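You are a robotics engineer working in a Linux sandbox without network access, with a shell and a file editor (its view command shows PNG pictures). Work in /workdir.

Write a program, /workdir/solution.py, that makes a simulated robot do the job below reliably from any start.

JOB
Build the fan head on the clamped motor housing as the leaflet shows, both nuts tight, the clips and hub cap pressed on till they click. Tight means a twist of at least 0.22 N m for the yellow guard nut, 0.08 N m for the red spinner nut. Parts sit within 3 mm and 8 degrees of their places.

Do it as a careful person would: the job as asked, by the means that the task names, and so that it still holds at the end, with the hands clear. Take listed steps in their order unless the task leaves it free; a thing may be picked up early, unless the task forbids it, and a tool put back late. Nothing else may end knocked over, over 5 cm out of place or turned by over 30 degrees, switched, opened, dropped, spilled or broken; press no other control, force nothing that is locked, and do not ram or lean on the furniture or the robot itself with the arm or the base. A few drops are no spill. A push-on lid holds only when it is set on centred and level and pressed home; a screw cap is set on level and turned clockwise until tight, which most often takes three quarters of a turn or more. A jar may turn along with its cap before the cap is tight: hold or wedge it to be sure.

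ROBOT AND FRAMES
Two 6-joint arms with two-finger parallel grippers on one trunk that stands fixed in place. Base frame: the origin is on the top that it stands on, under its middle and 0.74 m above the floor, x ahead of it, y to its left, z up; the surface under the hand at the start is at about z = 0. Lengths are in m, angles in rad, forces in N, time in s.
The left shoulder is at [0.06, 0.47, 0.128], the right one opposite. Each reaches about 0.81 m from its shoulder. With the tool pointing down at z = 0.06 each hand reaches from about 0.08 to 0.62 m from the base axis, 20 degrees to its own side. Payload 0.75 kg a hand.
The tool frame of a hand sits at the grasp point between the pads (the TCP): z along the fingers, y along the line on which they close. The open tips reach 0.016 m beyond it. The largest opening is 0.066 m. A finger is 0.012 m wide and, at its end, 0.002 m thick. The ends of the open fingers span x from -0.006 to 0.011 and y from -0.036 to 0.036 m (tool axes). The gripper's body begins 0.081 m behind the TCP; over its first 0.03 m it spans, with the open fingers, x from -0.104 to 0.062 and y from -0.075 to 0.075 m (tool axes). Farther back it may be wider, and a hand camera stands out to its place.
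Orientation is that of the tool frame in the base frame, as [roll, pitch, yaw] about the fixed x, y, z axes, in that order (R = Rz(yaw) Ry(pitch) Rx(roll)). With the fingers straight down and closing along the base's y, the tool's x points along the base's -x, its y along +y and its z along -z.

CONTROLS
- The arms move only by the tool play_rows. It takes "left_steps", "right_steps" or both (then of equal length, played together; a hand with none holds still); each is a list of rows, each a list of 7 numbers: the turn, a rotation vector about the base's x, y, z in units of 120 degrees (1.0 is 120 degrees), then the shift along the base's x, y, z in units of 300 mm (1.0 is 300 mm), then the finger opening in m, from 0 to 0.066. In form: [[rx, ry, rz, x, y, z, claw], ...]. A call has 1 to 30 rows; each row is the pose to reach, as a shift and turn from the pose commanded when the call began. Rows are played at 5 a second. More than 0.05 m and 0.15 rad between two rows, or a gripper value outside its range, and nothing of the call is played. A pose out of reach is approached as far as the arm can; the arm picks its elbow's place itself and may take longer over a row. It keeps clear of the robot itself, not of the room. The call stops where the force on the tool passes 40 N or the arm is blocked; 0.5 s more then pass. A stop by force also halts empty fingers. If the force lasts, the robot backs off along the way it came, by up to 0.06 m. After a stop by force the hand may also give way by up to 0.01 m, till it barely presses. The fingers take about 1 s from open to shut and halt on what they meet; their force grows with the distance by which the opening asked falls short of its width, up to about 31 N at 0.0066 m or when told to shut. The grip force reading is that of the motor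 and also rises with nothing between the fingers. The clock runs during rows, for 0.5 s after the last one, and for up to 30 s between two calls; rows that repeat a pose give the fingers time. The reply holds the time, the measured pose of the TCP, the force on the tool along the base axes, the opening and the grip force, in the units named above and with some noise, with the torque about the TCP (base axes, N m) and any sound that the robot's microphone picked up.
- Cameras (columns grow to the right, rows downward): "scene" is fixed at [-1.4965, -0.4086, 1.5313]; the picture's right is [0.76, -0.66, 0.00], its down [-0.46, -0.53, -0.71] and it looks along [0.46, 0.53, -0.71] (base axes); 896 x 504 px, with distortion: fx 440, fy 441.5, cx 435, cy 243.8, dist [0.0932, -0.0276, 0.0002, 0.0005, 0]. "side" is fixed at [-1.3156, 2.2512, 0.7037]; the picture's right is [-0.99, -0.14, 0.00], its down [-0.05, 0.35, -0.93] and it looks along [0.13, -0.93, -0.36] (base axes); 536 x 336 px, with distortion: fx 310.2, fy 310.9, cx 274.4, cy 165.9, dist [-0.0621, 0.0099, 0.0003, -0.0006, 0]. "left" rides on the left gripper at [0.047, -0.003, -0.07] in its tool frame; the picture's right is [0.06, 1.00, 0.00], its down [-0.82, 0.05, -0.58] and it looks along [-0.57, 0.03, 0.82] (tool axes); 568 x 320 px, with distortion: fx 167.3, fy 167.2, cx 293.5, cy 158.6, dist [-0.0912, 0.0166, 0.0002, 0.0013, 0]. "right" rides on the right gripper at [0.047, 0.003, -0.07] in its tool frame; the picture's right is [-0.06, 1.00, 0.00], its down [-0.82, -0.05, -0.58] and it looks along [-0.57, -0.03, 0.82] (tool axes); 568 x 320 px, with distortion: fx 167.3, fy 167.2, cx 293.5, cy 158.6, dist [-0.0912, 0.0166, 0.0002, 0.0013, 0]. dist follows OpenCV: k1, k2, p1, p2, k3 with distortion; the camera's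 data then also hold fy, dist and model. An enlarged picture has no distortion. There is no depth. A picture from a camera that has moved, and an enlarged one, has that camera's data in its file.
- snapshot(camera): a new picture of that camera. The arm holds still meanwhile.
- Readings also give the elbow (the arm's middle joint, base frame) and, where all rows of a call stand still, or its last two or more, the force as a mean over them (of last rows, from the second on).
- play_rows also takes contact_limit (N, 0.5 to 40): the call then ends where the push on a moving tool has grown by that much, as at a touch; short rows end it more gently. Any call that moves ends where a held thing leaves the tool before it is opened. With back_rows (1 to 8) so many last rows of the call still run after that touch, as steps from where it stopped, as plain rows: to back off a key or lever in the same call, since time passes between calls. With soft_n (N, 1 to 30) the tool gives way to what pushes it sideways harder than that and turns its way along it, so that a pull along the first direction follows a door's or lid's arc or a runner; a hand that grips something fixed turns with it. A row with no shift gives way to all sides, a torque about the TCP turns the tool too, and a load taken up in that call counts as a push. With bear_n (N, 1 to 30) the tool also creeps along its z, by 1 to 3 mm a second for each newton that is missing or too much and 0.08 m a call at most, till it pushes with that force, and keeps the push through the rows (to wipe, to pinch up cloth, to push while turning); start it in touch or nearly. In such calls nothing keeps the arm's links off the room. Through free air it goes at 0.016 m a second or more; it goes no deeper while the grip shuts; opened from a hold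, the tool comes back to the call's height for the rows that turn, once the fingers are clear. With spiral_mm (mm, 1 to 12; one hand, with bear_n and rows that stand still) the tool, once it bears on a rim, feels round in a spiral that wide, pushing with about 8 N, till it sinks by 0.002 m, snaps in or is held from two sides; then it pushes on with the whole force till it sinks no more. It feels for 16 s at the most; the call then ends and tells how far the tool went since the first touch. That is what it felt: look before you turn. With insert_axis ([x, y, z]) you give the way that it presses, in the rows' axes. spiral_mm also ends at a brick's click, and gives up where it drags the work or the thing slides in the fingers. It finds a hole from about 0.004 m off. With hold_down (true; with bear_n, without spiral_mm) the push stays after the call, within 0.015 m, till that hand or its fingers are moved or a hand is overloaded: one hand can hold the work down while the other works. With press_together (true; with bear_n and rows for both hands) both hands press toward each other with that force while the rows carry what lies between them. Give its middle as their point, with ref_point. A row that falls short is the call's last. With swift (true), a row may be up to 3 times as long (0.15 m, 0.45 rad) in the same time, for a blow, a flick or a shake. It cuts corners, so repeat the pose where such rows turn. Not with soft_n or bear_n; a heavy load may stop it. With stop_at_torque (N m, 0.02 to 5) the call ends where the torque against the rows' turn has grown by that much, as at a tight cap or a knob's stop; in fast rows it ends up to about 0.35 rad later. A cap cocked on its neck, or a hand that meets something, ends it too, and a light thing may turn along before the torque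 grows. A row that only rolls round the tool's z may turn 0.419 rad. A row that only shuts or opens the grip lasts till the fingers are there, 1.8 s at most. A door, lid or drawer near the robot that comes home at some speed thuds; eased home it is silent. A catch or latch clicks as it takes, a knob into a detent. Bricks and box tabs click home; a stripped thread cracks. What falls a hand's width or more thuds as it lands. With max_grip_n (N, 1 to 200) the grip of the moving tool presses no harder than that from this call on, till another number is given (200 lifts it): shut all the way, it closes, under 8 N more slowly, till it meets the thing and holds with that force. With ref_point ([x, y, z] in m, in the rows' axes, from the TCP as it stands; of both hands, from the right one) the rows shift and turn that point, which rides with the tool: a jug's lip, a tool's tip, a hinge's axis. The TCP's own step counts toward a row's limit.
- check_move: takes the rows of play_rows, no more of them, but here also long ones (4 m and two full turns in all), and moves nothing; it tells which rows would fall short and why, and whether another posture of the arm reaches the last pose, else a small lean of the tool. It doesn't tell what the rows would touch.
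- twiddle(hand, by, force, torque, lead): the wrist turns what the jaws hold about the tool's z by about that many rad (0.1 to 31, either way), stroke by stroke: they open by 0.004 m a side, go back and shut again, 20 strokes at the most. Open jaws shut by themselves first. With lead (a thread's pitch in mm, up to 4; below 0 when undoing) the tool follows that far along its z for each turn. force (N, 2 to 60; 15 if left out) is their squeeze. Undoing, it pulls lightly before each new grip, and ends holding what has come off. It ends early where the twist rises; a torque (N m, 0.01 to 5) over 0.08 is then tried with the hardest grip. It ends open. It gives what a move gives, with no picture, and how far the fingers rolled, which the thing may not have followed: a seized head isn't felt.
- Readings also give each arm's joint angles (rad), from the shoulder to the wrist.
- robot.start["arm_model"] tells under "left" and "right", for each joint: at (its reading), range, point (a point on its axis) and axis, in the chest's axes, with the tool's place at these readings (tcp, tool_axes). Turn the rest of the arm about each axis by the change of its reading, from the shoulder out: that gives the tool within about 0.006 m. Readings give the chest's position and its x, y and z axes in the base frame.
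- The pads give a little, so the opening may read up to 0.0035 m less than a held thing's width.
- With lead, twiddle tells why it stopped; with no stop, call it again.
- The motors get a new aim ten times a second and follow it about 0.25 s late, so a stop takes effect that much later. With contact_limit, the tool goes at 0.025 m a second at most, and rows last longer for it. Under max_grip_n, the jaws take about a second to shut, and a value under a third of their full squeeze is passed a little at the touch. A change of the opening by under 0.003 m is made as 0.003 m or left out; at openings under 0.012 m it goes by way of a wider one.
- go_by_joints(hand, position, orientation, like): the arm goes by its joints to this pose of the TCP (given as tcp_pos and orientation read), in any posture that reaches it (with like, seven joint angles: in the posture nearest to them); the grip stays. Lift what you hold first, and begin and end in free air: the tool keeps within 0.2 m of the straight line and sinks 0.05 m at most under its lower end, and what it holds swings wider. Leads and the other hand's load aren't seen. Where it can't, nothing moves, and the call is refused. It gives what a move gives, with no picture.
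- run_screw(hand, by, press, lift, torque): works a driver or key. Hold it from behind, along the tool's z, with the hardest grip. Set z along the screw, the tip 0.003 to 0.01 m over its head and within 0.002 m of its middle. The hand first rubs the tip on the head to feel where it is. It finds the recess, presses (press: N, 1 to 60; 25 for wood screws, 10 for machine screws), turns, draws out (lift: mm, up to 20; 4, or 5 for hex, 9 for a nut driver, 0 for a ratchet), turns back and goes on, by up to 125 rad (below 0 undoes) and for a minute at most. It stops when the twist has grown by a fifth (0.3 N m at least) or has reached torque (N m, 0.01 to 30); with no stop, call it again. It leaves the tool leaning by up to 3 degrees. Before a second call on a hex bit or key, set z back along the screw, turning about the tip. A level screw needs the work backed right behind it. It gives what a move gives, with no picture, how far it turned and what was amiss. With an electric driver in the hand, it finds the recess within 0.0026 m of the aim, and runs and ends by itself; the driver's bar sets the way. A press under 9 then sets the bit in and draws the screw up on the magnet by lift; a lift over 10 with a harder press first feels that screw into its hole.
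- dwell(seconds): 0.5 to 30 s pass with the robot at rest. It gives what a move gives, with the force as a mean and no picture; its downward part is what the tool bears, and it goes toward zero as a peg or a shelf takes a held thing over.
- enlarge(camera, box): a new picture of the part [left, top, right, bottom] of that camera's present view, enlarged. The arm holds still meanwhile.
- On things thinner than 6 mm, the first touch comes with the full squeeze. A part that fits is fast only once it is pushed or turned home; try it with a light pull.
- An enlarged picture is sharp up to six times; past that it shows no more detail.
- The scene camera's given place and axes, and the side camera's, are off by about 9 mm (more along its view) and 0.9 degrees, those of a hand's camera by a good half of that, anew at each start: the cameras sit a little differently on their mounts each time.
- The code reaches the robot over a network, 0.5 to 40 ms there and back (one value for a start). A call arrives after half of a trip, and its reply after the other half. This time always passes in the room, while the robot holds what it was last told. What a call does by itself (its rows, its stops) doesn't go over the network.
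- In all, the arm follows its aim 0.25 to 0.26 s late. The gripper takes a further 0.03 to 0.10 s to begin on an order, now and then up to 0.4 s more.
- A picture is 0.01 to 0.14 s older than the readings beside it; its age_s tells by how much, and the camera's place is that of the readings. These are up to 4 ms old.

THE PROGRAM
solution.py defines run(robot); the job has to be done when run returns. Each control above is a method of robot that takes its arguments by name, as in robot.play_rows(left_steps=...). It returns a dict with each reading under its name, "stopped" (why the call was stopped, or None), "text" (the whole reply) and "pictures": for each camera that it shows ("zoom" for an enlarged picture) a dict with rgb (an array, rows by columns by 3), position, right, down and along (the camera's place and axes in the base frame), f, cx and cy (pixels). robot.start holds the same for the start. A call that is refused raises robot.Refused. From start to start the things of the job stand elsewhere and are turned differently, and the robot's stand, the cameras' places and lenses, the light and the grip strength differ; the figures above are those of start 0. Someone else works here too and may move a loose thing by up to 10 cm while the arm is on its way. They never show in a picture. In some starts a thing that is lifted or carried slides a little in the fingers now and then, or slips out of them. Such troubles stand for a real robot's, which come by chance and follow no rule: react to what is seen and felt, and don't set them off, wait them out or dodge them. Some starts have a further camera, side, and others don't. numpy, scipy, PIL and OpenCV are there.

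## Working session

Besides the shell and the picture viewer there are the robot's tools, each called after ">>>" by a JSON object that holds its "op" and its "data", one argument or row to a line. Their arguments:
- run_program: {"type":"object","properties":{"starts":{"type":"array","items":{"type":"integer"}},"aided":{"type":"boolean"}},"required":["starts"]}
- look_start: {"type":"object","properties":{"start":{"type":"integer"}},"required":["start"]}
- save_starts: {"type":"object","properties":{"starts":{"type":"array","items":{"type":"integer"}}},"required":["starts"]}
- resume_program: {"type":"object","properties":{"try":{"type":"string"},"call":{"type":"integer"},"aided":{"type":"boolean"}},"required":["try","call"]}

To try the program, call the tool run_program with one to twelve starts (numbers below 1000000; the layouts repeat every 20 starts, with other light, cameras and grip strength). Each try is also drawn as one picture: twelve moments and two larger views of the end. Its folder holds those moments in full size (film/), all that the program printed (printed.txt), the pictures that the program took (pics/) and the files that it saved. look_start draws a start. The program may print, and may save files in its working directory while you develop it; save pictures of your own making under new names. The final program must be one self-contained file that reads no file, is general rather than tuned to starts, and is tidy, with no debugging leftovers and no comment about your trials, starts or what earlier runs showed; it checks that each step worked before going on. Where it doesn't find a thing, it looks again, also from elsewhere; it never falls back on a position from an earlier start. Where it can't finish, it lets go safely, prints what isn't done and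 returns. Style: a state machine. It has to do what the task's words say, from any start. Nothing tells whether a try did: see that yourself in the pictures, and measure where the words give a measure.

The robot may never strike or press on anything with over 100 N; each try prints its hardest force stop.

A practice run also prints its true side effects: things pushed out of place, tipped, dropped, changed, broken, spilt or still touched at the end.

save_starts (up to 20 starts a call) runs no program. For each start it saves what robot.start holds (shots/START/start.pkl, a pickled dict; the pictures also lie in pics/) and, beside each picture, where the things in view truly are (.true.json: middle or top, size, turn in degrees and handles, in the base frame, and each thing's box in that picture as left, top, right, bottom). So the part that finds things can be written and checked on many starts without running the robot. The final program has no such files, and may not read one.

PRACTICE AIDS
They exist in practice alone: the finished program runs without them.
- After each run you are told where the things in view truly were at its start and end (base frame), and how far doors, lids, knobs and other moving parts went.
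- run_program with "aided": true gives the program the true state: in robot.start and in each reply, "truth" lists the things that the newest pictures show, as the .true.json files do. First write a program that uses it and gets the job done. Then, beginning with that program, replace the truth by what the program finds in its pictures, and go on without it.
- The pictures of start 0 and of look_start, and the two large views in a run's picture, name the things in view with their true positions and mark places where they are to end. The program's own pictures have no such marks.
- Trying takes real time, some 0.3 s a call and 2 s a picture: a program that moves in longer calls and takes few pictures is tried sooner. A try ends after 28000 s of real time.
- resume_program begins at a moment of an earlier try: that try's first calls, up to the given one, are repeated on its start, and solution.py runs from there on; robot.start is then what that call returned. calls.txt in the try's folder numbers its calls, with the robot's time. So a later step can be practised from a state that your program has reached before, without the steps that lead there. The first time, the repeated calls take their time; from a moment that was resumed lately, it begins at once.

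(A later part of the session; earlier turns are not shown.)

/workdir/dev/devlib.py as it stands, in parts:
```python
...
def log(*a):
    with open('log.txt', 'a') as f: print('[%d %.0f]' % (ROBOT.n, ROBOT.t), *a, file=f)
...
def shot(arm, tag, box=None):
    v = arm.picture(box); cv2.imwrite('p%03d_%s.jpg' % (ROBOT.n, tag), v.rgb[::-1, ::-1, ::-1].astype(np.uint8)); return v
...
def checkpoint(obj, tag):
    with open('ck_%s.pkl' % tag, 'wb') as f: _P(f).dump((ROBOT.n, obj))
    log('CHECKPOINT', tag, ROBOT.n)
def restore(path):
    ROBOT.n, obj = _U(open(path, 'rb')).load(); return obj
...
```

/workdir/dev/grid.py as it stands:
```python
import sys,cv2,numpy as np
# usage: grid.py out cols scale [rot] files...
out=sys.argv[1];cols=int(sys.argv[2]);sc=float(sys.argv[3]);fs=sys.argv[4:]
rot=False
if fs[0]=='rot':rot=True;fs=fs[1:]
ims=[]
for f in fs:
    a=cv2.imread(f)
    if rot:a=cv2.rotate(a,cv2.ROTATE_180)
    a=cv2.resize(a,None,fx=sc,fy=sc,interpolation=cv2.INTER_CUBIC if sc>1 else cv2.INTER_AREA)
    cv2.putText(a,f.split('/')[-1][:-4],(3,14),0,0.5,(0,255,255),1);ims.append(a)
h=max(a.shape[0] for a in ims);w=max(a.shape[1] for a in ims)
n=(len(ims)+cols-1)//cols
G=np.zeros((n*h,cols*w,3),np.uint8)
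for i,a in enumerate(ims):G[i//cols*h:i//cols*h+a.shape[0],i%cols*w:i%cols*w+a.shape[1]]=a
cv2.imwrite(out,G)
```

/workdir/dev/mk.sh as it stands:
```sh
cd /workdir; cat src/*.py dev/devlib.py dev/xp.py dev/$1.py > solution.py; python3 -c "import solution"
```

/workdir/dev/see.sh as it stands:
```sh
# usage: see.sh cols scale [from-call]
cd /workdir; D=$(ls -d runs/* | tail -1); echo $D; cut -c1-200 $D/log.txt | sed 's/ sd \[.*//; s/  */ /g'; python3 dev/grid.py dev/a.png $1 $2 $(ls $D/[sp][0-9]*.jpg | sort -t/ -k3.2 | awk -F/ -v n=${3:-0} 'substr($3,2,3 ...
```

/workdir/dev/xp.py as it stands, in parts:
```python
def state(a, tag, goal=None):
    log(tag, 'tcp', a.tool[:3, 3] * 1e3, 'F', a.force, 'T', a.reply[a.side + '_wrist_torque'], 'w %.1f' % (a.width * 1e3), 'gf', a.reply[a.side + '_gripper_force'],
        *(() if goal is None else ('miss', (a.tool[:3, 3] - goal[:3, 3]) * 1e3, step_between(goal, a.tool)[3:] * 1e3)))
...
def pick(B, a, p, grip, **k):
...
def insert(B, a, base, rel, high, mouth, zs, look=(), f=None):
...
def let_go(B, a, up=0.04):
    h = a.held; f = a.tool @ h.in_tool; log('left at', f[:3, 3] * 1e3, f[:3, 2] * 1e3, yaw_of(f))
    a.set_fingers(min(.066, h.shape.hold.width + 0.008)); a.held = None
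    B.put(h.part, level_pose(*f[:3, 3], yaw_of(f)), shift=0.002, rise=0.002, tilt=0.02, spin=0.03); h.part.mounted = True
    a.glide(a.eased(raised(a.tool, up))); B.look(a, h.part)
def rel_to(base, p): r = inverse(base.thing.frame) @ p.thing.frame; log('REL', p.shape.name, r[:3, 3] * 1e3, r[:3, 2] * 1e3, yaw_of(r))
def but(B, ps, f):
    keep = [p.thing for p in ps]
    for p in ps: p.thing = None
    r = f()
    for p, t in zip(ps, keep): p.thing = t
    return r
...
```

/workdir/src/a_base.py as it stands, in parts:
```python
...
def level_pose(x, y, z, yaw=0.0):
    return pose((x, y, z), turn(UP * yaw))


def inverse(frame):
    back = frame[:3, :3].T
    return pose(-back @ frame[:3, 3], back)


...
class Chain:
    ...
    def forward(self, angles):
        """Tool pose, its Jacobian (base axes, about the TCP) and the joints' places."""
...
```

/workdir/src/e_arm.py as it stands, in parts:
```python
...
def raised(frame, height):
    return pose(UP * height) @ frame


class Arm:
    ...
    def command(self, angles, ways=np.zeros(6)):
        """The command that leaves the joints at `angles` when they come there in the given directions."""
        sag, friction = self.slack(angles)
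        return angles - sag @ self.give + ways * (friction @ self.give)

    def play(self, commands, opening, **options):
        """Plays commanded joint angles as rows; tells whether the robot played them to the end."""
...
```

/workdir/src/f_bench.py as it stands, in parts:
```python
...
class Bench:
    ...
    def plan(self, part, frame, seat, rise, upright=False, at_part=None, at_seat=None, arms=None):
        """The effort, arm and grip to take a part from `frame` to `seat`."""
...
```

>>> {"op": "resume_program", "data": {
  "try": "023_start4",
  "call": 303,
  "aided": true
}}

```text
start 4: the program ran to its end; ended at 636 s after 37 calls; force stops 1, the hardest at 40 N; side effects: fh front is still touched; fh clip3 is still touched; picture: runs/024_start4/film.png
truly, at the start (base frame, m): fan motor middle [0.462, -0.025, 0.039], turned 42.0 degrees; grey rear guard middle [0.214, 0.227, 0.022], turned -33.0 degrees; teal rotor middle [0.541, 0.232, 0.01], turned 170.0 degrees; white front guard middle [0.218, -0.223, 0.026], turned -162.0 degrees; yellow guard nut middle [0.436, 0.392, 0.007], turned -71.0 degrees; red spinner nut middle [0.448, -0.292, 0.008], turned 6.0 degrees; teal hub cap middle [0.489, -0.399, 0.007], turned 29.0 degrees; blue guard clip middle [0.298, -0.055, 0.007], turned 24.0 degrees; blue guard clip middle [0.416, 0.08, 0.007], turned -32.0 degrees; blue guard clip middle [0.36, -0.385, 0.007], turned -150.0 degrees; leaflet middle [0.634, -0.09, 0.133], turned -90.0 degrees
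truly, at the end (base frame, m): fan motor middle [0.31, 0.031, 0.087], turned 87.0 degrees; grey rear guard middle [0.31, 0.029, 0.092], turned -89.0 degrees; teal rotor middle [0.314, 0.037, 0.106], turned 92.0 degrees; white front guard middle [0.311, 0.029, 0.127], turned 91.0 degrees; yellow guard nut middle [0.31, 0.03, 0.081], turned -125.0 degrees; red spinner nut middle [0.31, 0.031, 0.124], turned 136.0 degrees; teal hub cap middle [0.489, -0.399, 0.007], turned 29.0 degrees; blue guard clip middle [0.189, 0.045, 0.007], turned 2.0 degrees; blue guard clip middle [0.298, -0.055, 0.007], turned 24.0 degrees; blue guard clip middle [0.235, -0.047, 0.112], turned -111.0 degrees; leaflet middle [0.634, -0.09, 0.133], turned -90.0 degrees
```

```bash
cd /workdir && sh dev/see.sh 4 0.7
```

```text
runs/024_start4
[303 0] plan 0 inf None [0.39 0.11 0.1 ] False
[303 0] plan 1 inf None [0.24 0.1 0.1 ] False
[303 0] plan 2 1.5797794910887328 right [ 0.24 -0.05 0.1 ] [ 0. 0. -1.]
[303 0] plan 3 2.4714734661029363 right [ 0.39 -0.05 0.1 ] [ 0. 0. -1.]
[305 607] sight blue guard clip share 0.91 n 52 sc 0.54 moved [-6. 4.04 1.28 3.78 0.17 0.37]
[307 609] sight blue guard clip share 0.85 n 50 sc 0.41 moved [-0.01 -0.16 1.5 -2.31 0.55 -0.73]
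[308 611] at part tcp [ 370.13 -383.32 19.57] F [ 2.8 0.3 -1.9] T [-0.01, -0.21, 0.0] w 26.5 gf 0.1 miss [0.95 0.92 0.15] [-1.34 -4.76 1.7 ]
[309 613] shut tcp [ 369.71 -383.54 19.54] F [ 2.8 0.3 -0.1] T [0.1, -0.22, -0.01] w 13.3 gf 33.0 miss [0.53 0.7 0.12] [ 3.21 -2.69 1.36]
[310 613] sight blue guard clip share 0.82 n 32 sc 0.26 moved [ -0.36 -0.69 0.32 -11.68 0.39 -0. ]
[310 613] held in tool [ 3.87 0.27 18.79] axis [ -5.35 -14.59 -999.88] world axis [ 5.62 -10.64 999.93]
[311 615] lifted tcp [ 369.31 -383.45 38.78] F [ 2. 1. -1.8] T [-0.03, 0.12, -0.01] w 13.3 gf 33.4
[312 615] sight blue guard clip share 0.68 n 26 sc 0.20 moved [-0.02 0.05 -0.08 3.7 -1.86 -0. ]
[312 615] held in tool [ 3.84 0.23 18.87] axis [ -6.19 -10.53 -999.93] world axis [ 8.09 -4.95 999.96]
[312 615] CHECKPOINT clip 312
[312 615] seat effort 1.646172198643858
[314 619] sight blue guard clip share 0.56 n 22 sc 0.37 moved [ -0.38 0.07 -0.57 -18.53 61.32 -0.13]
[314 619] held in tool [ 3.46 0.26 19.45] axis [ 48.18 -44.33 -997.85] world axis [-11.8 -63.85 997.89]
[315 619] sight grey rear guard share 0.59 n 23 sc 0.41 moved [-0.02 -0.07 0.18 0.03 1.45 0.4 ]
[316 619] sight white front guard share 0.57 n 32 sc 0.34 moved [-0.12 0.18 0.16 -1.08 0.85 0.69]
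[317 621] hover tcp [243.95 -44.9 136.46] F [-0.3 1.9 -1.2] T [0.07, -0.09, -0.02] w 13.3 gf 33.0 miss [0.49 0.76 0.95] [-1.02 -7.28 0.77]
[318 621] sight grey rear guard share 0.57 n 8 sc 0.30 moved [ 0. 0.19 0.04 -1.56 0.54 -1.82]
[319 621] sight white front guard share 0.55 n 18 sc 0.55 moved [-0.14 0. 0.34 1.67 -1.4 -1.34]
[321 625] trimmed tcp [243.46 -45.71 136.99] F [-3.8 -6. -3.8] T [0.18, -0.12, -0.06] w 13.3 gf 33.2 miss [-0. -0.06 1.48] [-0.07 -2.29 0.5 ]
[322 627] z 42 tcp [244.46 -43.7 132.85] F [1.3 3.6 0.8] T [0.01, -0.07, -0.01] w 13.3 gf 32.6 miss [1. 1.94 2.34] [-4.17 -5.23 2.86]
[323 629] z 39 tcp [243.93 -44.08 132.67] F [0.9 5.3 2.8] T [0.02, -0.08, -0.03] w 13.3 gf 33.2 miss [0.47 1.55 5.15] [ -3.59 -14.54 -2.77]
[324 629] CHECKPOINT clip_on 324
[325 630] push 4 tcp [243.83 -44.29 132.64] F [-3. -7.8 -3.5] T [0.21, -0.16, -0.01] w 13.3 gf 32.5
[325 630] clip z [-75.13 -74.1 44.07] turn about the tool's z of: [2.618, -3.316]
chest position: [-0.0001, -0.0001, 0.128]
chest axes: [[1.0, 0.0, 0.0], [0.0, 1.0, 0.0], [0.0, 0.0, 1.0]]
[327 630] push 8 tcp [243.54 -43.8 132.27] F [-1.3 -3.5 2. ] T [0.16, -0.14, -0.01] w 13.3 gf 33.4
[327 630] clip z [-75.48 -73.52 43.69] turn about the tool's z of: [2.618, -3.316]
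chest position: [-0.0001, -0.0001, 0.128]
chest axes: [[1.0, 0.0, 0.0], [0.0, 1.0, 0.0], [0.0, 0.0, 1.0]]
[329 632] push 12 tcp [243.17 -44.81 130.11] F [-0.7 -1.6 6.1] T [-0.26, 0.03, -0.02] w 13.3 gf 33.2
[329 632] clip z [-75.98 -74.57 41.56] turn about the tool's z of: [2.618, -3.316]
chest position: [-0.0001, -0.0001, 0.128]
chest axes: [[1.0, 0.0, 0.0], [0.0, 1.0, 0.0], [0.0, 0.0, 1.0]]
[331 632] push 16 tcp [243.07 -45.51 126.24] F [ 3.4 5.7 16.9] T [-0.24, 0.14, -0.01] w 13.3 gf 32.8
[331 632] clip z [-76.14 -75.37 37.71] bout the tool's z of: [2.618, -3.316]
chest position: [-0.0001, -0.0001, 0.128]
chest axes: [[1.0, 0.0, 0.0001], [0.0, 1.0, 0.0], [-0.0001, 0.0, 1.0]]
[333 634] push 20 tcp [243.22 -46.02 123.7 ] F [ 1.3 0.1 18. ] T [0.13, 0.09, 0.02] w 13.3 gf 32.7
[333 634] clip z [-76.07 -75.78 35.16] l's z of: [2.618, -3.316]
chest position: [-0.0001, -0.0001, 0.128]
chest axes: [[1.0, 0.0, 0.0001], [0.0, 1.0, 0.0], [-0.0001, 0.0, 1.0]]
heard: snap
[335 634] push 24 tcp [243.21 -46.42 121.41] F [ 3.4 6.3 25.1] T [-0.16, 0.14, 0.0] w 12.9 gf 33.0
[335 634] clip z [-76.06 -76.17 32.87] bout the tool's z of: [2.618, -3.316]
chest position: [-0.0001, -0.0001, 0.128]
chest axes: [[1.0, 0.0, 0.0002], [0.0, 1.0, 0.0], [-0.0002, 0.0, 1.0]]
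[337 636] push 28 tcp [243.23 -46.62 121.25] F [ 4.6 8.7 38. ] T [-0.12, 0.24, 0.08] w 12.9 gf 32.8
[337 636] clip z [-75.99 -76.17 32.67] bout the tool's z of: [2.618, -3.316]
chest position: [-0.0001, -0.0001, 0.128]
chest axes: [[1.0, 0.0, 0.0003], [0.0, 1.0, 0.0], [-0.0003, 0.0, 1.0]]
[339 636] REPLY play_rows stopped in row 2 (right hand): the force on the tool passed its limit at 40 N (the readings are from after the stop); the commanded pose is now the measured one {}
[339 636] push 32 tcp [242.96 -46.42 121.15] F [ 0.2 -1.1 -0.5] T [0.09, 0.19, -0.01] w 12.9 gf 33.3
[339 636] clip z [-76.29 -75.81 32.55] row 2 (right hand): the force on the tool passed its limit at 40 N (the readings are from after the stop); the commanded pose is now the measured one
[340 636] cpu 1.563917207
```

View /workdir/dev/a.png

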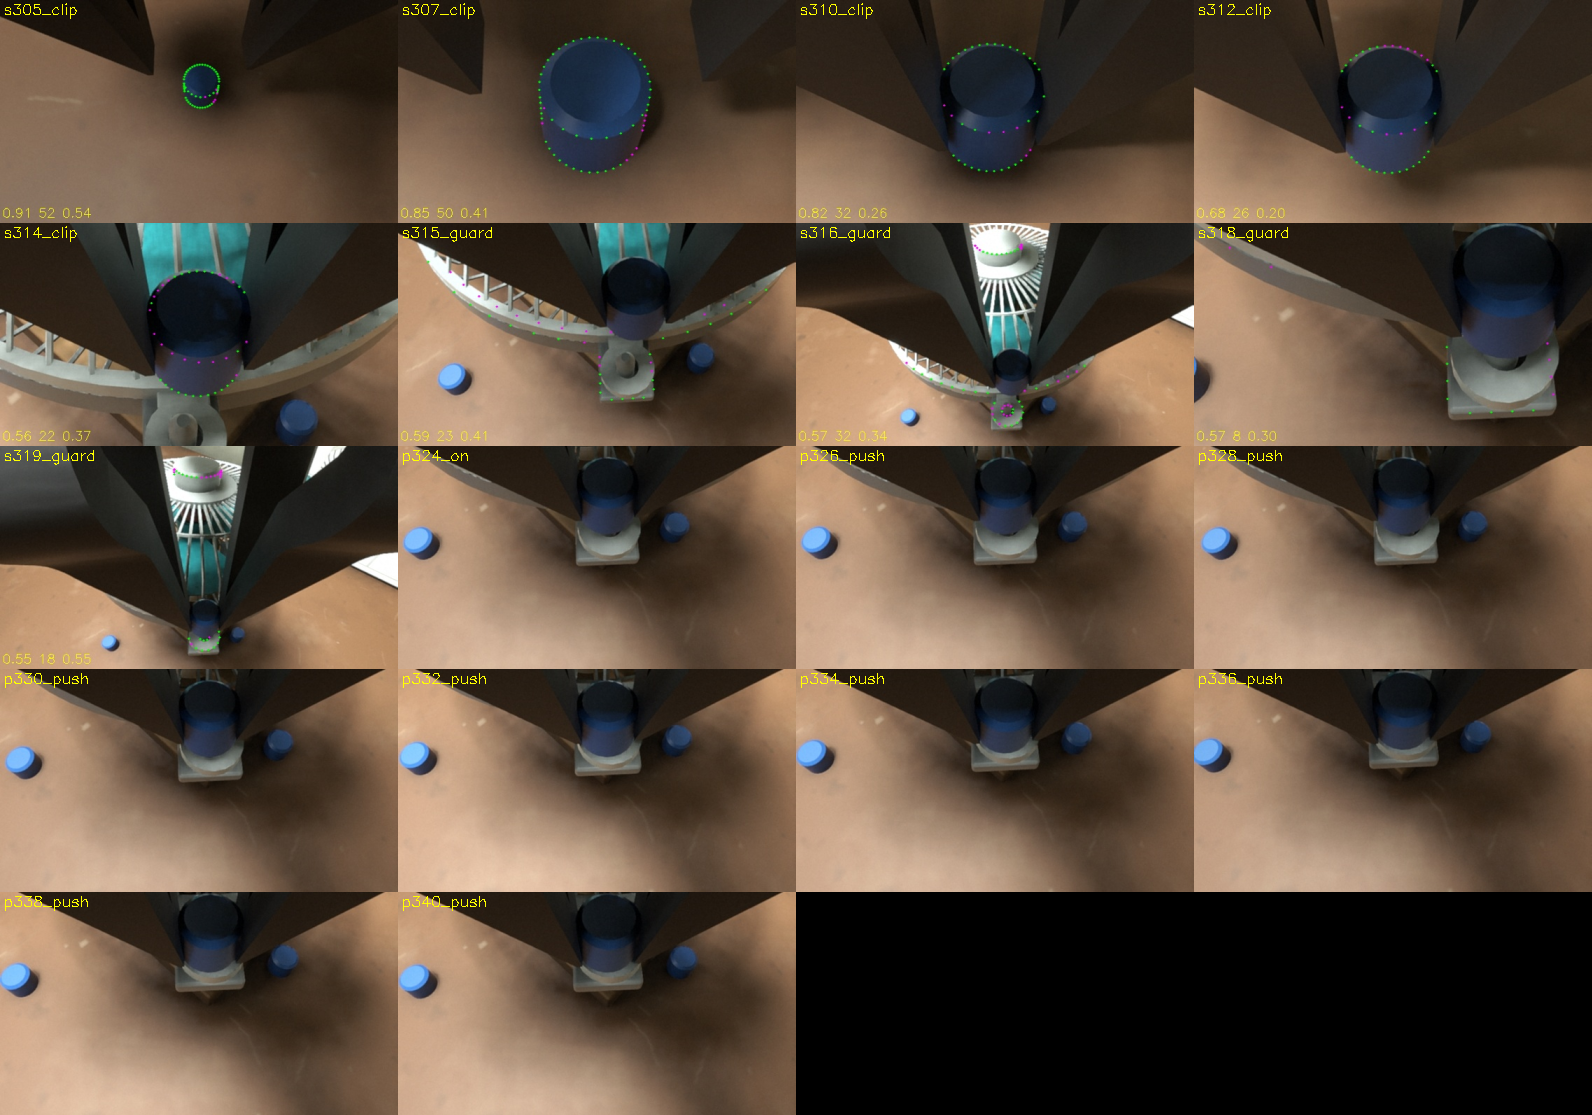

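```bash
cd /workdir && cat > dev/x2.py <<'EOF'

def press(B, a, G, steps):
    for f in steps:
        q = a.angles; J = a.chain.forward(q)[1]
        dq = J.T @ np.array([0, 0, -f, 0, 0, 0]) / a.STIFFNESS
        a.play([a.command(q + dq)] * 2, 0.0); state(a, 'push %d' % f); log('z', (inverse(G.thing.frame) @ a.tool @ a.held.in_tool)[:3, 3] * 1e3, robot_heard())
        if robot_heard(): break
def robot_heard(): return ROBOT.last.get('heard')
def main(robot):
    B, P, c, rel = restore('/workdir/runs/024_start4/ck_clip_on.pkl'); L, R = B.arms; H = P[Housing]; G = P[RearGuard]; F = P[FrontGuard]; a = R
    press(B, a, G, [8, 12, 16, 20, 24]); log(list(robot.last)); log(robot.last['text'])
    a.play([a.command(a.angles)] * 2, 0.0); state(a, 'relaxed')
    let_go(B, a); rel_to(G, c)
    c = P[HubCap]; rel = level_pose(0, 0, 0.042)
    e, a, grip = but(B, [], lambda: B.plan(c, c.thing.frame, F.thing.frame @ raised(rel, 0.002), 0.03)); log('plan', e, a and a.side, grip is not None and grip[:3, 2])
    pick(B, a, c, grip); checkpoint((B, P, c, rel), 'cap')
    insert(B, a, F, raised(rel, 0.002), 0.066, 0.051, [0.049, 0.046, 0.043, 0.040], [F]); shot(a, 'on', [150, 40, 440, 203]); checkpoint((B, P, c, rel), 'cap_on')
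    press(B, a, F, [4, 8, 12, 16, 20, 24, 28]); shot(a, 'on', [150, 40, 440, 203])
    a.play([a.command(a.angles)] * 2, 0.0); state(a, 'relaxed')
    let_go(B, a); rel_to(F, c)
EOF
sh dev/mk.sh x2
```

```text
(no output)
```

>>> {"op": "resume_program", "data": {
  "try": "024_start4",
  "call": 324,
  "aided": true
}}

```text
start 4: the program ran to its end; ended at 684 s after 42 calls; force stops 0; side effects: none; picture: runs/025_start4/film.png
truly, at the start (base frame, m): fan motor middle [0.462, -0.025, 0.039], turned 42.0 degrees; grey rear guard middle [0.214, 0.227, 0.022], turned -33.0 degrees; teal rotor middle [0.541, 0.232, 0.01], turned 170.0 degrees; white front guard middle [0.218, -0.223, 0.026], turned -162.0 degrees; yellow guard nut middle [0.436, 0.392, 0.007], turned -71.0 degrees; red spinner nut middle [0.448, -0.292, 0.008], turned 6.0 degrees; teal hub cap middle [0.489, -0.399, 0.007], turned 29.0 degrees; blue guard clip middle [0.298, -0.055, 0.007], turned 24.0 degrees; blue guard clip middle [0.416, 0.08, 0.007], turned -32.0 degrees; blue guard clip middle [0.36, -0.385, 0.007], turned -150.0 degrees; leaflet middle [0.634, -0.09, 0.133], turned -90.0 degrees
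truly, at the end (base frame, m): grey rear guard middle [0.31, 0.029, 0.092], turned -89.0 degrees; teal rotor middle [0.314, 0.037, 0.106], turned 92.0 degrees; white front guard middle [0.31, 0.028, 0.127], turned 91.0 degrees; yellow guard nut middle [0.31, 0.03, 0.081], turned -125.0 degrees; teal hub cap middle [0.31, 0.028, 0.148], turned 74.0 degrees; blue guard clip middle [0.416, 0.08, 0.007], turned -32.0 degrees; leaflet middle [0.634, -0.09, 0.133], turned -90.0 degrees
```

```bash
cd /workdir && sh dev/see.sh 4 0.7
```

```text
runs/025_start4
[325 630] push 8 tcp [242.62 -43.69 132.55] F [-1.1 -2. 2.5] T [-0.02, -0.04, 0.01] w 13.3 gf 32.9
[325 630] z [-76.4 -73.42 43.98] None
[326 630] push 12 tcp [242.63 -44.5 131.22] F [ 0.5 -2.1 6.8] T [-0.03, 0.1, 0.01] w 13.3 gf 33.1
[326 630] z [-76.43 -74.26 42.66] None
[327 631] push 16 tcp [242.86 -45.51 126.43] F [ 3.4 4.4 13.3] T [-0.22, -0.01, -0.03] w 13.3 gf 33.6
[327 631] z [-76.34 -75.38 37.9 ] None
[328 632] push 20 tcp [242.89 -46.12 124.59] F [ 3.1 2.5 20.7] T [-0.11, 0.21, 0.04] w 13.3 gf 33.2
[328 632] z [-76.35 -75.88 36.05] snap
[328 632] ['stopped', 'text', 'time', 'left_tcp_pos', 'left_orientation', 'left_contact_force', 'left_wrist_torque', 'left_grip_width', 'left_gripper_force', 'left_joint angles', 'left_elbow', 'right_
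[328 632] time: 632.4
left_tcp_pos: [0.3181, 0.4287, 0.2103]
left_orientation: [3.053, 0.017, -3.089]
left_contact_force: [-0.1, -0.2, 0.4]
left_wrist_torque: [0.0, 0.02, 0.02]
left_grip_width: 0.0659
left_gripper_force: 0.1
left_joint angles: [0.227, -0.316, 0.0, 1.962, -0.091, 1.504, 0.286]
left_elbow: [0.0239, 0.4781, 0.4319]
right_tcp_pos: [0.245, -0.0581, 0.1253]
right_orientation: [-3.086, -0.105, -2.36]
right_contact_force: [3.1, 2.5, 20.7]
right_wrist_torque: [-0.11, 0.21, 0.04]
right_grip_width: 0.0133
right_gripper_force: 33.2
right_joint angles: [1.154, 0.433, 0.0, 1.312, -0.014, 1.517, 0.372]
right_elbow: [0.133, -0.306, 0.375]
right joints allow a turn about the tool's z of: [2.618, -3.316]
chest position: [-0.0001, -0.0001, 0.128]
chest axes: [[1.0, 0.0, 0.0002], [0.0, 1.0, 0.0], [-0.0002, 0.0, 1.0]]
heard: snap
[329 633] relaxed tcp [242.79 -45.92 124.39] F [2.1 6.6 0.8] T [-0.1, 0.25, 0.04] w 13.3 gf 32.9
[329 633] left at [240.06 -49.17 105.12] [ 5.81 -16.28 999.85] -2.0747091714776458
[332 638] sight blue guard clip share 0.74 n 42 sc 0.23 moved [ 0.51 -0.05 3.31 3.32 3.64 0.03]
[332 638] REL blue guard clip [-76.64 -76.6 38.62] [ -5.78 1.45 999.98] -2.0979917677343014
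[332 638] plan 2.5624744635848065 right [ 0.29 -0.08 -0.96]
[334 642] sight teal hub cap share 0.88 n 86 sc 0.40 moved [ 6.43 -1.51 -1.29 4.37 2.09 0.81]
[336 645] sight teal hub cap share 0.83 n 81 sc 0.41 moved [-0.31 -0.38 -0.48 3.98 1.75 -0.24]
[337 647] at part tcp [ 495.83 -397.51 19.79] F [ 0.8 0.3 -1.7] T [0.0, -0.12, 0.0] w 55.4 gf 0.0 miss [ 0.02 0.27 -0.72] [-2.67 -0.39 -2.63]
[338 649] shut tcp [ 495.62 -397.92 19.89] F [3.9 0. 1. ] T [0.03, 0.22, 0.01] w 41.7 gf 33.5 miss [-0.18 -0.14 -0.62] [1.02 0.55 1.97]
[339 649] sight teal hub cap share 0.86 n 82 sc 0.38 moved [-0.5 0.12 0.24 2.62 1.08 0. ]
[339 649] held in tool [ 5.81 0.08 19.13] axis [-296.64 -2.64 -954.98] world axis [ 2.42 -1.82 1000. ]
[340 651] lifted tcp [ 496.29 -398.22 39.83] F [7.8 0.1 0.3] T [0.05, 0.21, 0.0] w 41.7 gf 32.7
[341 651] sight teal hub cap share 0.85 n 81 sc 0.41 moved [-0.03 -0.02 0.04 0.17 0.07 -0. ]
[341 651] held in tool [ 5.82 0.06 19.09] axis [-296.75 -2.78 -954.95] world axis [ -1.45 1.91 1000. ]
[341 651] CHECKPOINT cap 341
[341 651] seat effort 2.340562784367596
[343 656] sight teal hub cap share 0.73 n 69 sc 0.42 moved [ 0.03 -0.02 -0.11 1.14 3.21 0. ]
[343 656] held in tool [ 5.82 0.05 19.2 ] axis [-299.99 -3.04 -953.94] world axis [ 1.88 0.41 1000. ]
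[344 656] sight white front guard share 0.63 n 47 sc 0.45 moved [ 0.28 0.22 0.11 3.63 -2.91 3.36]
[345 658] hover tcp [315.69 28.12 175.71] F [ 0.8 0.4 -1.3] T [-0.03, 0.07, 0.0] w 41.7 gf 32.5 miss [0.43 0.4 1.14] [ 2.15 -2.33 1.48]
[346 658] sight white front guard share 0.74 n 37 sc 0.45 moved [ 0.25 0.19 0.23 2.79 -0.58 2.05]
[351 667] trimmed tcp [315.23 27. 178.17] F [ 0.5 2.7 -0.1] T [-0.22, 0.17, 0.02] w 41.7 gf 32.6 miss [-0.04 -0.78 3.65] [-1.08 0.37 -0.07]
[352 669] z 49 tcp [315.62 27.73 168.95] F [-0.9 -3.3 -3.1] T [0.09, 0.01, -0.02] w 41.7 gf 33.1 miss [ 0.35 -0.07 -0.58] [-0.61 2.38 -2.05]
[353 671] z 46 tcp [315.29 28.14 167.2 ] F [0.5 2.2 0.9] T [-0.09, 0.03, -0.03] w 41.7 gf 32.8 miss [0.01 0.32 0.67] [ 0.81 -1.61 -4.09]
[354 672] z 43 tcp [315.23 27.53 162.67] F [1.3 3.5 1.1] T [-0.03, 0.08, -0.02] w 41.7 gf 33.1 miss [-0.05 -0.3 -0.85] [-2.78 0.35 1.98]
[355 674] z 40 tcp [315.81 28.62 162.51] F [-2.8 -6. -2.2] T [0.24, -0.06, 0.0] w 41.7 gf 33.5 miss [0.53 0.79 1.99] [-2.74 -2.65 1.98]
[356 674] CHECKPOINT cap_on 356
[357 675] push 4 tcp [314.83 27.15 162.51] F [-4.6 -9.3 -1.8] T [0.24, -0.14, 0.01] w 41.7 gf 33.1
[357 675] z [-0.74 0.57 41.98] None
[358 676] push 8 tcp [314.73 26.75 162.41] F [1.5 3.4 6.2] T [0.33, -0.29, 0.0] w 41.7 gf 32.5
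[358 676] z [-1.14 0.67 41.88] None
[359 677] push 12 tcp [314.64 26.45 162.29] F [ 5.4 12.8 14.3] T [0.12, -0.2, -0.04] w 41.7 gf 33.1
[359 677] z [-1.45 0.78 41.77] None
[360 678] push 16 tcp [314.34 26.06 162.07] F [12. 23.4 21.9] T [-0.06, -0.13, -0.02] w 41.7 gf 32.6
[360 678] z [-1.88 1.11 41.55] None
[361 679] push 20 tcp [314.24 26.16 160.75] F [ 9.4 18.4 19.8] T [0.38, -0.49, 0.03] w 41.7 gf 32.9
[361 679] z [-1.8 1.2 40.23] snap
[363 680] relaxed tcp [314.05 26.45 160.57] F [-0.2 -1. -2.2] T [0.2, -0.05, 0.0] w 41.7 gf 32.6
[363 680] left at [314.04 26.6 140.51] [ 5.65 1.85 999.98] 1.3373213087705678
[366 684] sight teal hub cap share 0.85 n 83 sc 0.47 moved [ 0.91 -0.18 0.6 6.41 10.79 0.04]
[366 684] REL teal hub cap [-0.88 0.73 40.14] [ 12.37 -9.39 999.88] -0.25691249619347856
[366 684] cpu 1.0910178529999999
```

View /workdir/dev/a.png

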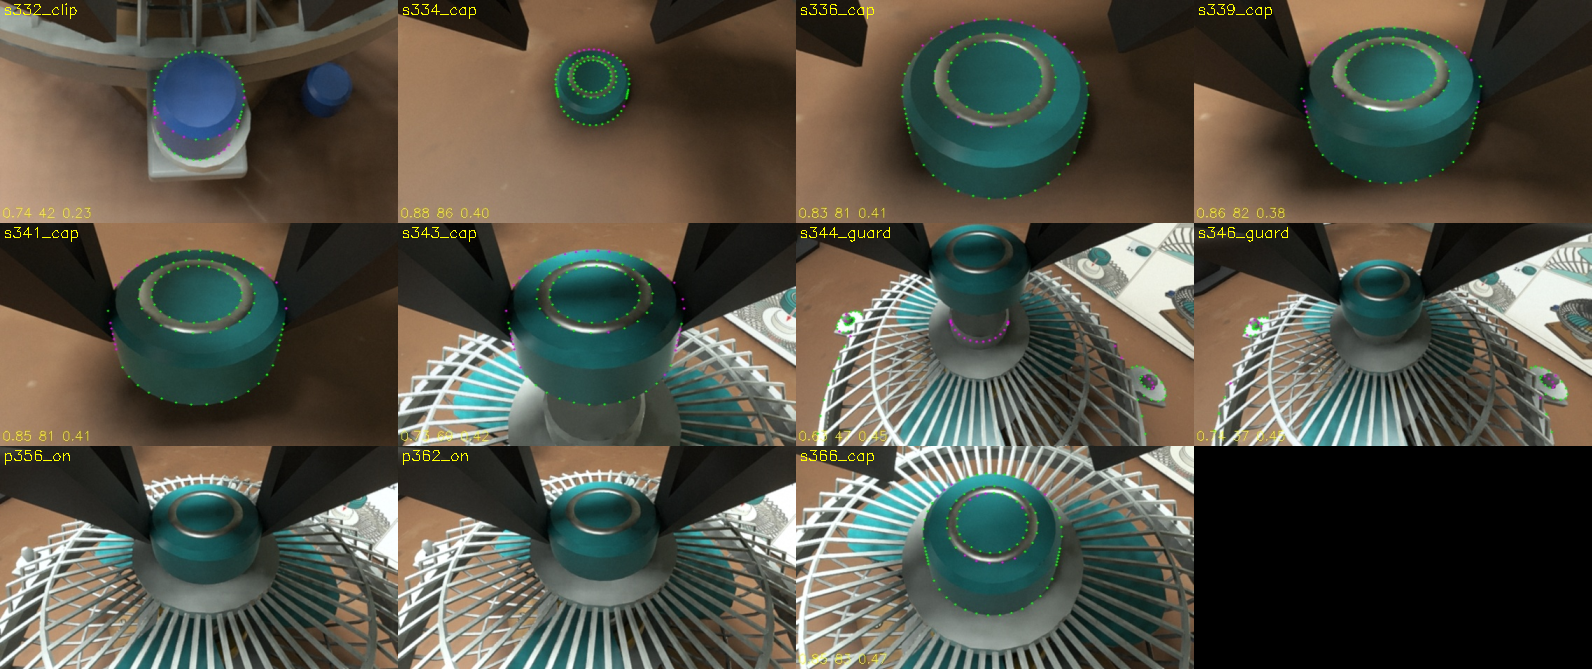

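```bash
cd /workdir && cat > dev/tr.py <<'EOF'
import sys,pickle,glob,numpy as np
np.set_printoptions(precision=1,suppress=True,linewidth=200,formatter={'float':lambda x:'%6.1f'%x})
def load(fs):
    for f in fs:
        h=open(f,'rb')
        while True:
            try: d=pickle.load(h); d['f']=f; yield d
            except EOFError: break
if __name__=='__main__':
  for d in load(sys.argv[1:]):
    p=np.array([d['q0'],*d['path']])
    print(d['n'],d['side'][0],int(d['free']),'%2d'%len(p),'last',(p[-1]-p[-2])*1e3,'miss',(d['q']-p[-1])*1e3,'give',d['give'][:5]*1e3)
EOF
python3 dev/tr.py runs/023_start4/track.pkl runs/024_start4/track.pkl runs/025_start4/track.pkl | cut -c1-170
cat > dev/lay2.py <<'EOF'
import json,glob,numpy as np
for s in range(20):
    T={}
    for f in sorted(glob.glob(f'shots/{s}/pics/*.true.json')):
        for t in json.load(open(f))['things']: T[(t['name'],tuple(t['centre']))]=t
    lf=[t for t in T.values() if t['name']=='leaflet'][0]; H=np.array(lf['centre'][:2])+[-.324,.12]
    print(s,'H',H.round(2),'lf',lf['yaw'],' '.join('%s(%d,%d)%d'%(t['name'].split()[-2][:2]+t['name'].split()[-1][:1],t['centre'][0]*100,t['centre'][1]*100,100*np.hypot(*(t['centre'][:2]-H))) for t in T.values() if t is not lf))
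EOF
python3 dev/lay2.py
```

```text
276 l 1 12 last [   0.4   -8.6   -3.9   -0.2   14.2  129.0] miss [   9.4    4.2  -40.4  -29.5   29.8  -23.3] give [  51.4   16.9    1.8   30.0    8.8]
280 l 1 15 last [ -62.2  -51.8   49.8    1.9    2.1   14.4] miss [  -1.6   -2.0    2.3    0.5    2.5   -0.0] give [  51.3   16.9    1.8   30.0    8.8]
281 r 1 23 last [  28.8   15.5    3.0   14.0  -10.0 -102.7] miss [  -0.7   -5.3    3.7   -0.9   -3.1   -1.9] give [  60.9   16.5    1.8   34.8    5.5]
283 r 1  4 last [   0.6   20.8   13.6    5.4  -30.7  -10.9] miss [  -1.9    3.4   -4.0   -1.1   -3.2    0.3] give [  60.4   16.2    1.8   34.9    5.6]
285 r 1  4 last [   0.6    7.9    6.9    2.9  -12.4   -5.3] miss [  -3.1    4.2   -3.1    1.0    2.6   -7.5] give [  60.0   16.0    1.8   34.8    5.7]
288 r 1  3 last [   0.0  -19.0  -15.9   -5.1   33.2   11.9] miss [  -0.8    2.3    2.1   -5.1    0.4    0.0] give [  60.1   16.1    1.8   34.8    5.6]
291 r 1 30 last [  -0.0  -16.3   83.5   -0.7  -66.8    7.2] miss [  -1.0    2.9   -2.3    3.2   -5.4    1.9] give [  59.9   16.2    1.8   34.9    5.9]
293 r 1  4 last [  -3.4   -7.9   46.1    4.2  -40.4   -3.2] miss [   1.4    0.5    7.4    2.7   -4.9    4.6] give [  59.6   15.8    1.8   34.9    5.9]
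294 r 1  2 last [   0.0    0.0    0.0   -6.0   -2.2   -2.6] miss [  -1.2    0.3    0.1    6.6   -2.8   -5.4] give [  60.4   15.4    1.8   35.2    5.8]
295 r 1  2 last [   0.0    0.0    0.0   -3.7    2.5    4.2] miss [  -0.6    0.3    1.1    1.3    0.1   -1.2] give [  60.3   15.4    1.8   35.2    5.9]
296 r 0  2 last [   0.4   -1.5   15.4   -1.3  -16.3    2.6] miss [   0.9   -6.1    3.9   -3.8   -2.1    4.8] give [  60.3   15.4    1.8   35.2    5.9]
297 r 0  3 last [  -0.5    3.2    6.1    1.7   -7.1   -1.6] miss [   1.6   -4.5    6.9   -1.8   -5.3    3.5] give [  60.3   15.4    1.8   35.2    5.9]
298 r 0  3 last [  -0.8    2.5    2.8    0.7   -3.8   -1.1] miss [   1.3   -4.0    2.0   -1.6   -0.9    2.8] give [  60.3   15.4    1.8   35.2    5.9]
299 r 0  3 last [  -0.6    2.3    5.1    0.6   -5.9   -0.7] miss [   2.3   -6.7   -0.7   -3.9   -3.1    2.0] give [  60.3   15.4    1.8   35.2    5.9]
302 r 1  4 last [   0.0    2.3  -37.3    0.8   34.8   -3.4] miss [   0.6   -3.4    0.7   -0.3    0.4   -4.4] give [  60.3   15.4    1.8   35.2    5.9]
304 r 1 17 last [ -54.2   50.5  -31.6    6.3    0.4  -22.6] miss [   0.3   -6.7    5.8   -0.7   -0.7   -0.1] give [  60.3   15.4    1.8   35.2    5.9]
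306 r 1  4 last [  -1.8   27.8    2.2   -1.4  -29.8   -0.7] miss [   2.0    0.2   -4.7   -0.0    1.0    1.3] give [  60.5   15.4    1.8   35.2    5.9]
308 r 1  5 last [  -0.2    9.0    6.1   -0.5  -14.4    0.5] miss [   1.2    0.2   -1.0    1.7   -4.0    1.8] give [  60.5   15.5    1.8   35.3    6.0]
311 r 1  3 last [   0.2  -21.7  -12.4    0.3   34.1   -0.3] miss [   1.0    2.3    0.0   -0.9    0.7    3.6] give [  60.5   15.5    1.8   35.3    6.1]
313 r 1 11 last [  88.3  108.4 -205.5    0.1   96.8   32.2] miss [  -2.1   -6.0   10.0    0.6   -2.2    2.4] give [  60.5   15.6    1.8   35.4    6.1]
317 r 1  4 last [   2.5   22.5   -2.2   -4.2   -0.2    1.3] miss [   0.4   -2.5    0.6   -1.6   -5.3    1.2] give [  60.4   15.8    2.0   35.4    6.2]
320 r 1  2 last [   0.0    0.0    0.0    0.9    4.7   -0.8] miss [  -0.3   -0.4    0.1   -0.2   -2.5    0.4] give [  60.4   15.9    2.0   35.4    6.2]
321 r 1  2 last [   0.0    0.0    0.0    0.7    2.5   -0.7] miss [   0.2    0.3   -1.6   -0.5    2.0    0.6] give [  60.4   15.9    2.0   35.4    6.2]
322 r 0  3 last [  -0.1    2.7    6.7    0.3   -8.3   -0.2] miss [  -1.2    2.1  -11.5    2.0    3.0    1.3] give [  60.4   15.9    2.0   35.4    6.2]
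323 r 0  3 last [   0.6   -0.1    9.3   -1.0   -6.0   -0.5] miss [   1.1   -7.9   -5.2   -1.7   -1.8   -1.8] give [  60.4   15.9    2.0   35.4    6.2]
331 r 1  6 last [   0.0   -1.9  -23.7    0.0   25.6   -0.4] miss [   0.3   -2.2   -5.2   -1.5    2.3   -4.4] give [  60.4   15.9    2.0   35.4    6.2]
333 r 1 15 last [ -71.8   32.4  -15.0    5.2  -42.1  -35.4] miss [   3.7    0.5    1.6   -2.5   -0.5    0.9] give [  59.9   16.0    2.0   35.0    6.2]
335 r 1  5 last [  -1.0   19.0    0.1    3.1  -18.8   -2.6] miss [   1.0   -2.9   -0.3   -1.1   -2.1   -0.6] give [  59.7   16.2    2.1   34.9    6.2]
337 r 1  5 last [  -0.6   10.0    3.8    2.2  -12.1   -2.0] miss [  -0.7    1.6    0.5    5.1   -2.1   -7.6] give [  59.7   16.3    2.1   34.9    6.2]
340 r 1  4 last [   0.0  -12.5   -7.3   -1.0   19.8    1.3] miss [   0.5    0.4    0.3   -5.0   -4.1   -0.7] give [  59.8   16.2    2.1   34.9    6.2]
342 r 1 15 last [  67.3  100.7 -204.4   -2.2  103.6    7.7] miss [   0.7   -2.2    0.6    0.2    2.7    2.9] give [  59.7   16.1    2.1   34.9    6.2]
345 r 1  4 last [  -0.4   -2.3   35.2    0.1  -34.8   -0.9] miss [   0.5    0.7   -4.5   -2.4    1.5    2.6] give [  59.5   16.1    2.1   34.9    6.2]
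347 r 1  2 last [   0.0    0.0    0.0    1.3    2.6   -2.4] miss [   0.5   -1.4    0.5   -3.2    4.5    3.2] give [  59.3   16.1    2.1   34.7    6.3]
348 r 1  2 last [   0.0    0.0    0.0    1.9   -5.1   -2.7] miss [  -0.4    1.1   -4.9   -2.0   -1.1    1.3] give [  59.3   16.1    2.1   34.7    6.3]
349 r 1  2 last [   0.0    0.0    0.0    3.1    5.9   -1.8] miss [  -0.9   -1.0    0.9    2.8    3.0   -1.2] give [  59.3   16.1    2.1   34.7    6.3]
350 r 1  2 last [   0.0    0.0    0.0   -0.5   -4.0    0.4] miss [  -0.7   -0.0   -2.6    0.7    6.6   -1.2] give [  59.3   16.1    2.1   34.7    6.3]
351 r 1  2 last [   0.0    0.0    0.0    1.2   -4.2    0.5] miss [  -0.1   -1.1    1.5   -1.3    1.8   -0.5] give [  59.3   16.1    2.1   34.7    6.3]
352 r 0  4 last [   0.4    0.8    8.3   -0.5   -9.2    0.6] miss [  -0.9    2.4   -2.7    1.0    2.6   -3.2] give [  59.3   16.1    2.1   34.7    6.3]
353 r 0  2 last [   0.9   -2.5   12.7   -1.0  -12.6    3.3] miss [   0.6    0.0   -1.9   -1.1    0.3   -3.2] give [  59.3   16.1    2.1   34.7    6.3]
354 r 0  2 last [  -0.6    0.1   11.8    1.0  -10.3    3.3] miss [  -1.3   -0.9    4.2    3.3   -3.1   -0.3] give [  59.3   16.1    2.1   34.7    6.3]
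355 r 0  2 last [   1.3    1.2    5.2   -3.4   -6.7    0.4] miss [  -1.3    1.7   -8.9    3.2    4.5   -0.3] give [  59.3   16.1    2.1   34.7    6.3]
365 r 1  6 last [   0.0    4.2  -33.9    0.0   29.7   -0.2] miss [   0.2   -0.3    5.6   -2.4   -1.2    2.5] give [  59.3   16.1    2.1   34.7    6.3]
0 H [ 0.26 -0.02] lf -90.0 fam(17,4)10 reg(19,20)22 ter(41,19)25 frg(16,-19)20 gun(41,37)41 spn(33,-4)8 huc(43,-27)31 guc(39,0)13 guc(45,-33)37 guc(34,-16)17 guc(43,-15)21
1 H [ 0.31 -0.02] lf -90.0 fam(22,-3)8 reg(24,14)17 ter(56,23)36 frg(35,-24)23 gun(18,32)36 spn(40,-3)9 huc(20,-39)39 guc(21,-16)16 guc(45,-11)17 guc(49,-22)27 guc(33,-43)41
2 H [ 0.31 -0.08] lf -88.0 fam(28,3)10 reg(32,21)28 ter(56,20)38 frg(24,-18)12 gun(38,40)48 spn(47,2)19 huc(24,-38)31 guc(27,7)15 guc(37,-33)26 guc(44,-10)13 guc(37,-44)37
3 H [0.31 0.03] lf -90.0 fam(35,38)36 reg(19,18)18 ter(41,20)20 frg(21,-15)21 gun(50,35)38 spn(48,3)17 huc(42,-38)42 guc(41,-8)15 guc(39,-16)20 guc(21,4)9 guc(45,-12)21
4 H [0.31 0.03] lf -90.0 fam(46,-2)16 reg(21,22)21 ter(54,23)30 frg(21,-22)26 gun(43,39)38 spn(44,-29)35 huc(48,-39)46 guc(29,-5)8 guc(41,8)11 guc(36,-38)41
5 H [0.26 0.06] lf -89.0 fam(38,28)25 reg(20,24)19 ter(53,34)40 frg(32,-13)20 gun(40,18)18 spn(38,2)13 huc(41,-38)47 guc(34,4)8 guc(40,-32)40
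6 H [0.31 0.03] lf -90.0 fam(38,26)24 reg(17,15)18 ter(52,25)30 frg(25,-17)21 gun(49,40)41 spn(45,-15)23 huc(24,-39)43 guc(43,0)12 guc(47,6)16 guc(38,1)7
7 H [ 0.31 -0.02] lf -90.0 fam(28,35)37 reg(20,16)21 ter(45,24)30 frg(13,-20)25 gun(44,39)43 spn(49,-9)19 huc(29,-42)40 guc(48,-27)31 guc(41,-33)33 guc(37,-18)17Traceback (most recent call last):
  File "/workdir/dev/lay2.py", line 6, in <module>
    lf=[t for t in T.values() if t['name']=='leaflet'][0]; H=np.array(lf['centre'][:2])+[-.324,.12]
       ~~~~~~~~~~~~~~~~~~~~~~~~~~~~~~~~~~~~~~~~~~~~~~~^^^
IndexError: list index out of range
```

```bash
cd /workdir && ls shots/2/pics | head -20; python3 dev/grid.py dev/a.png 3 1 rot shots/{2,8,14,18,11,16}/pics/*_left.png shots/{2,8,14,18,11,16}/pics/*_right.png
```

```text
000_left.json
000_left.png
000_left.true.json
000_right.json
000_right.png
000_right.true.json
000_scene.json
000_scene.png
000_scene.true.json
000_side.json
000_side.png
000_side.true.json
```

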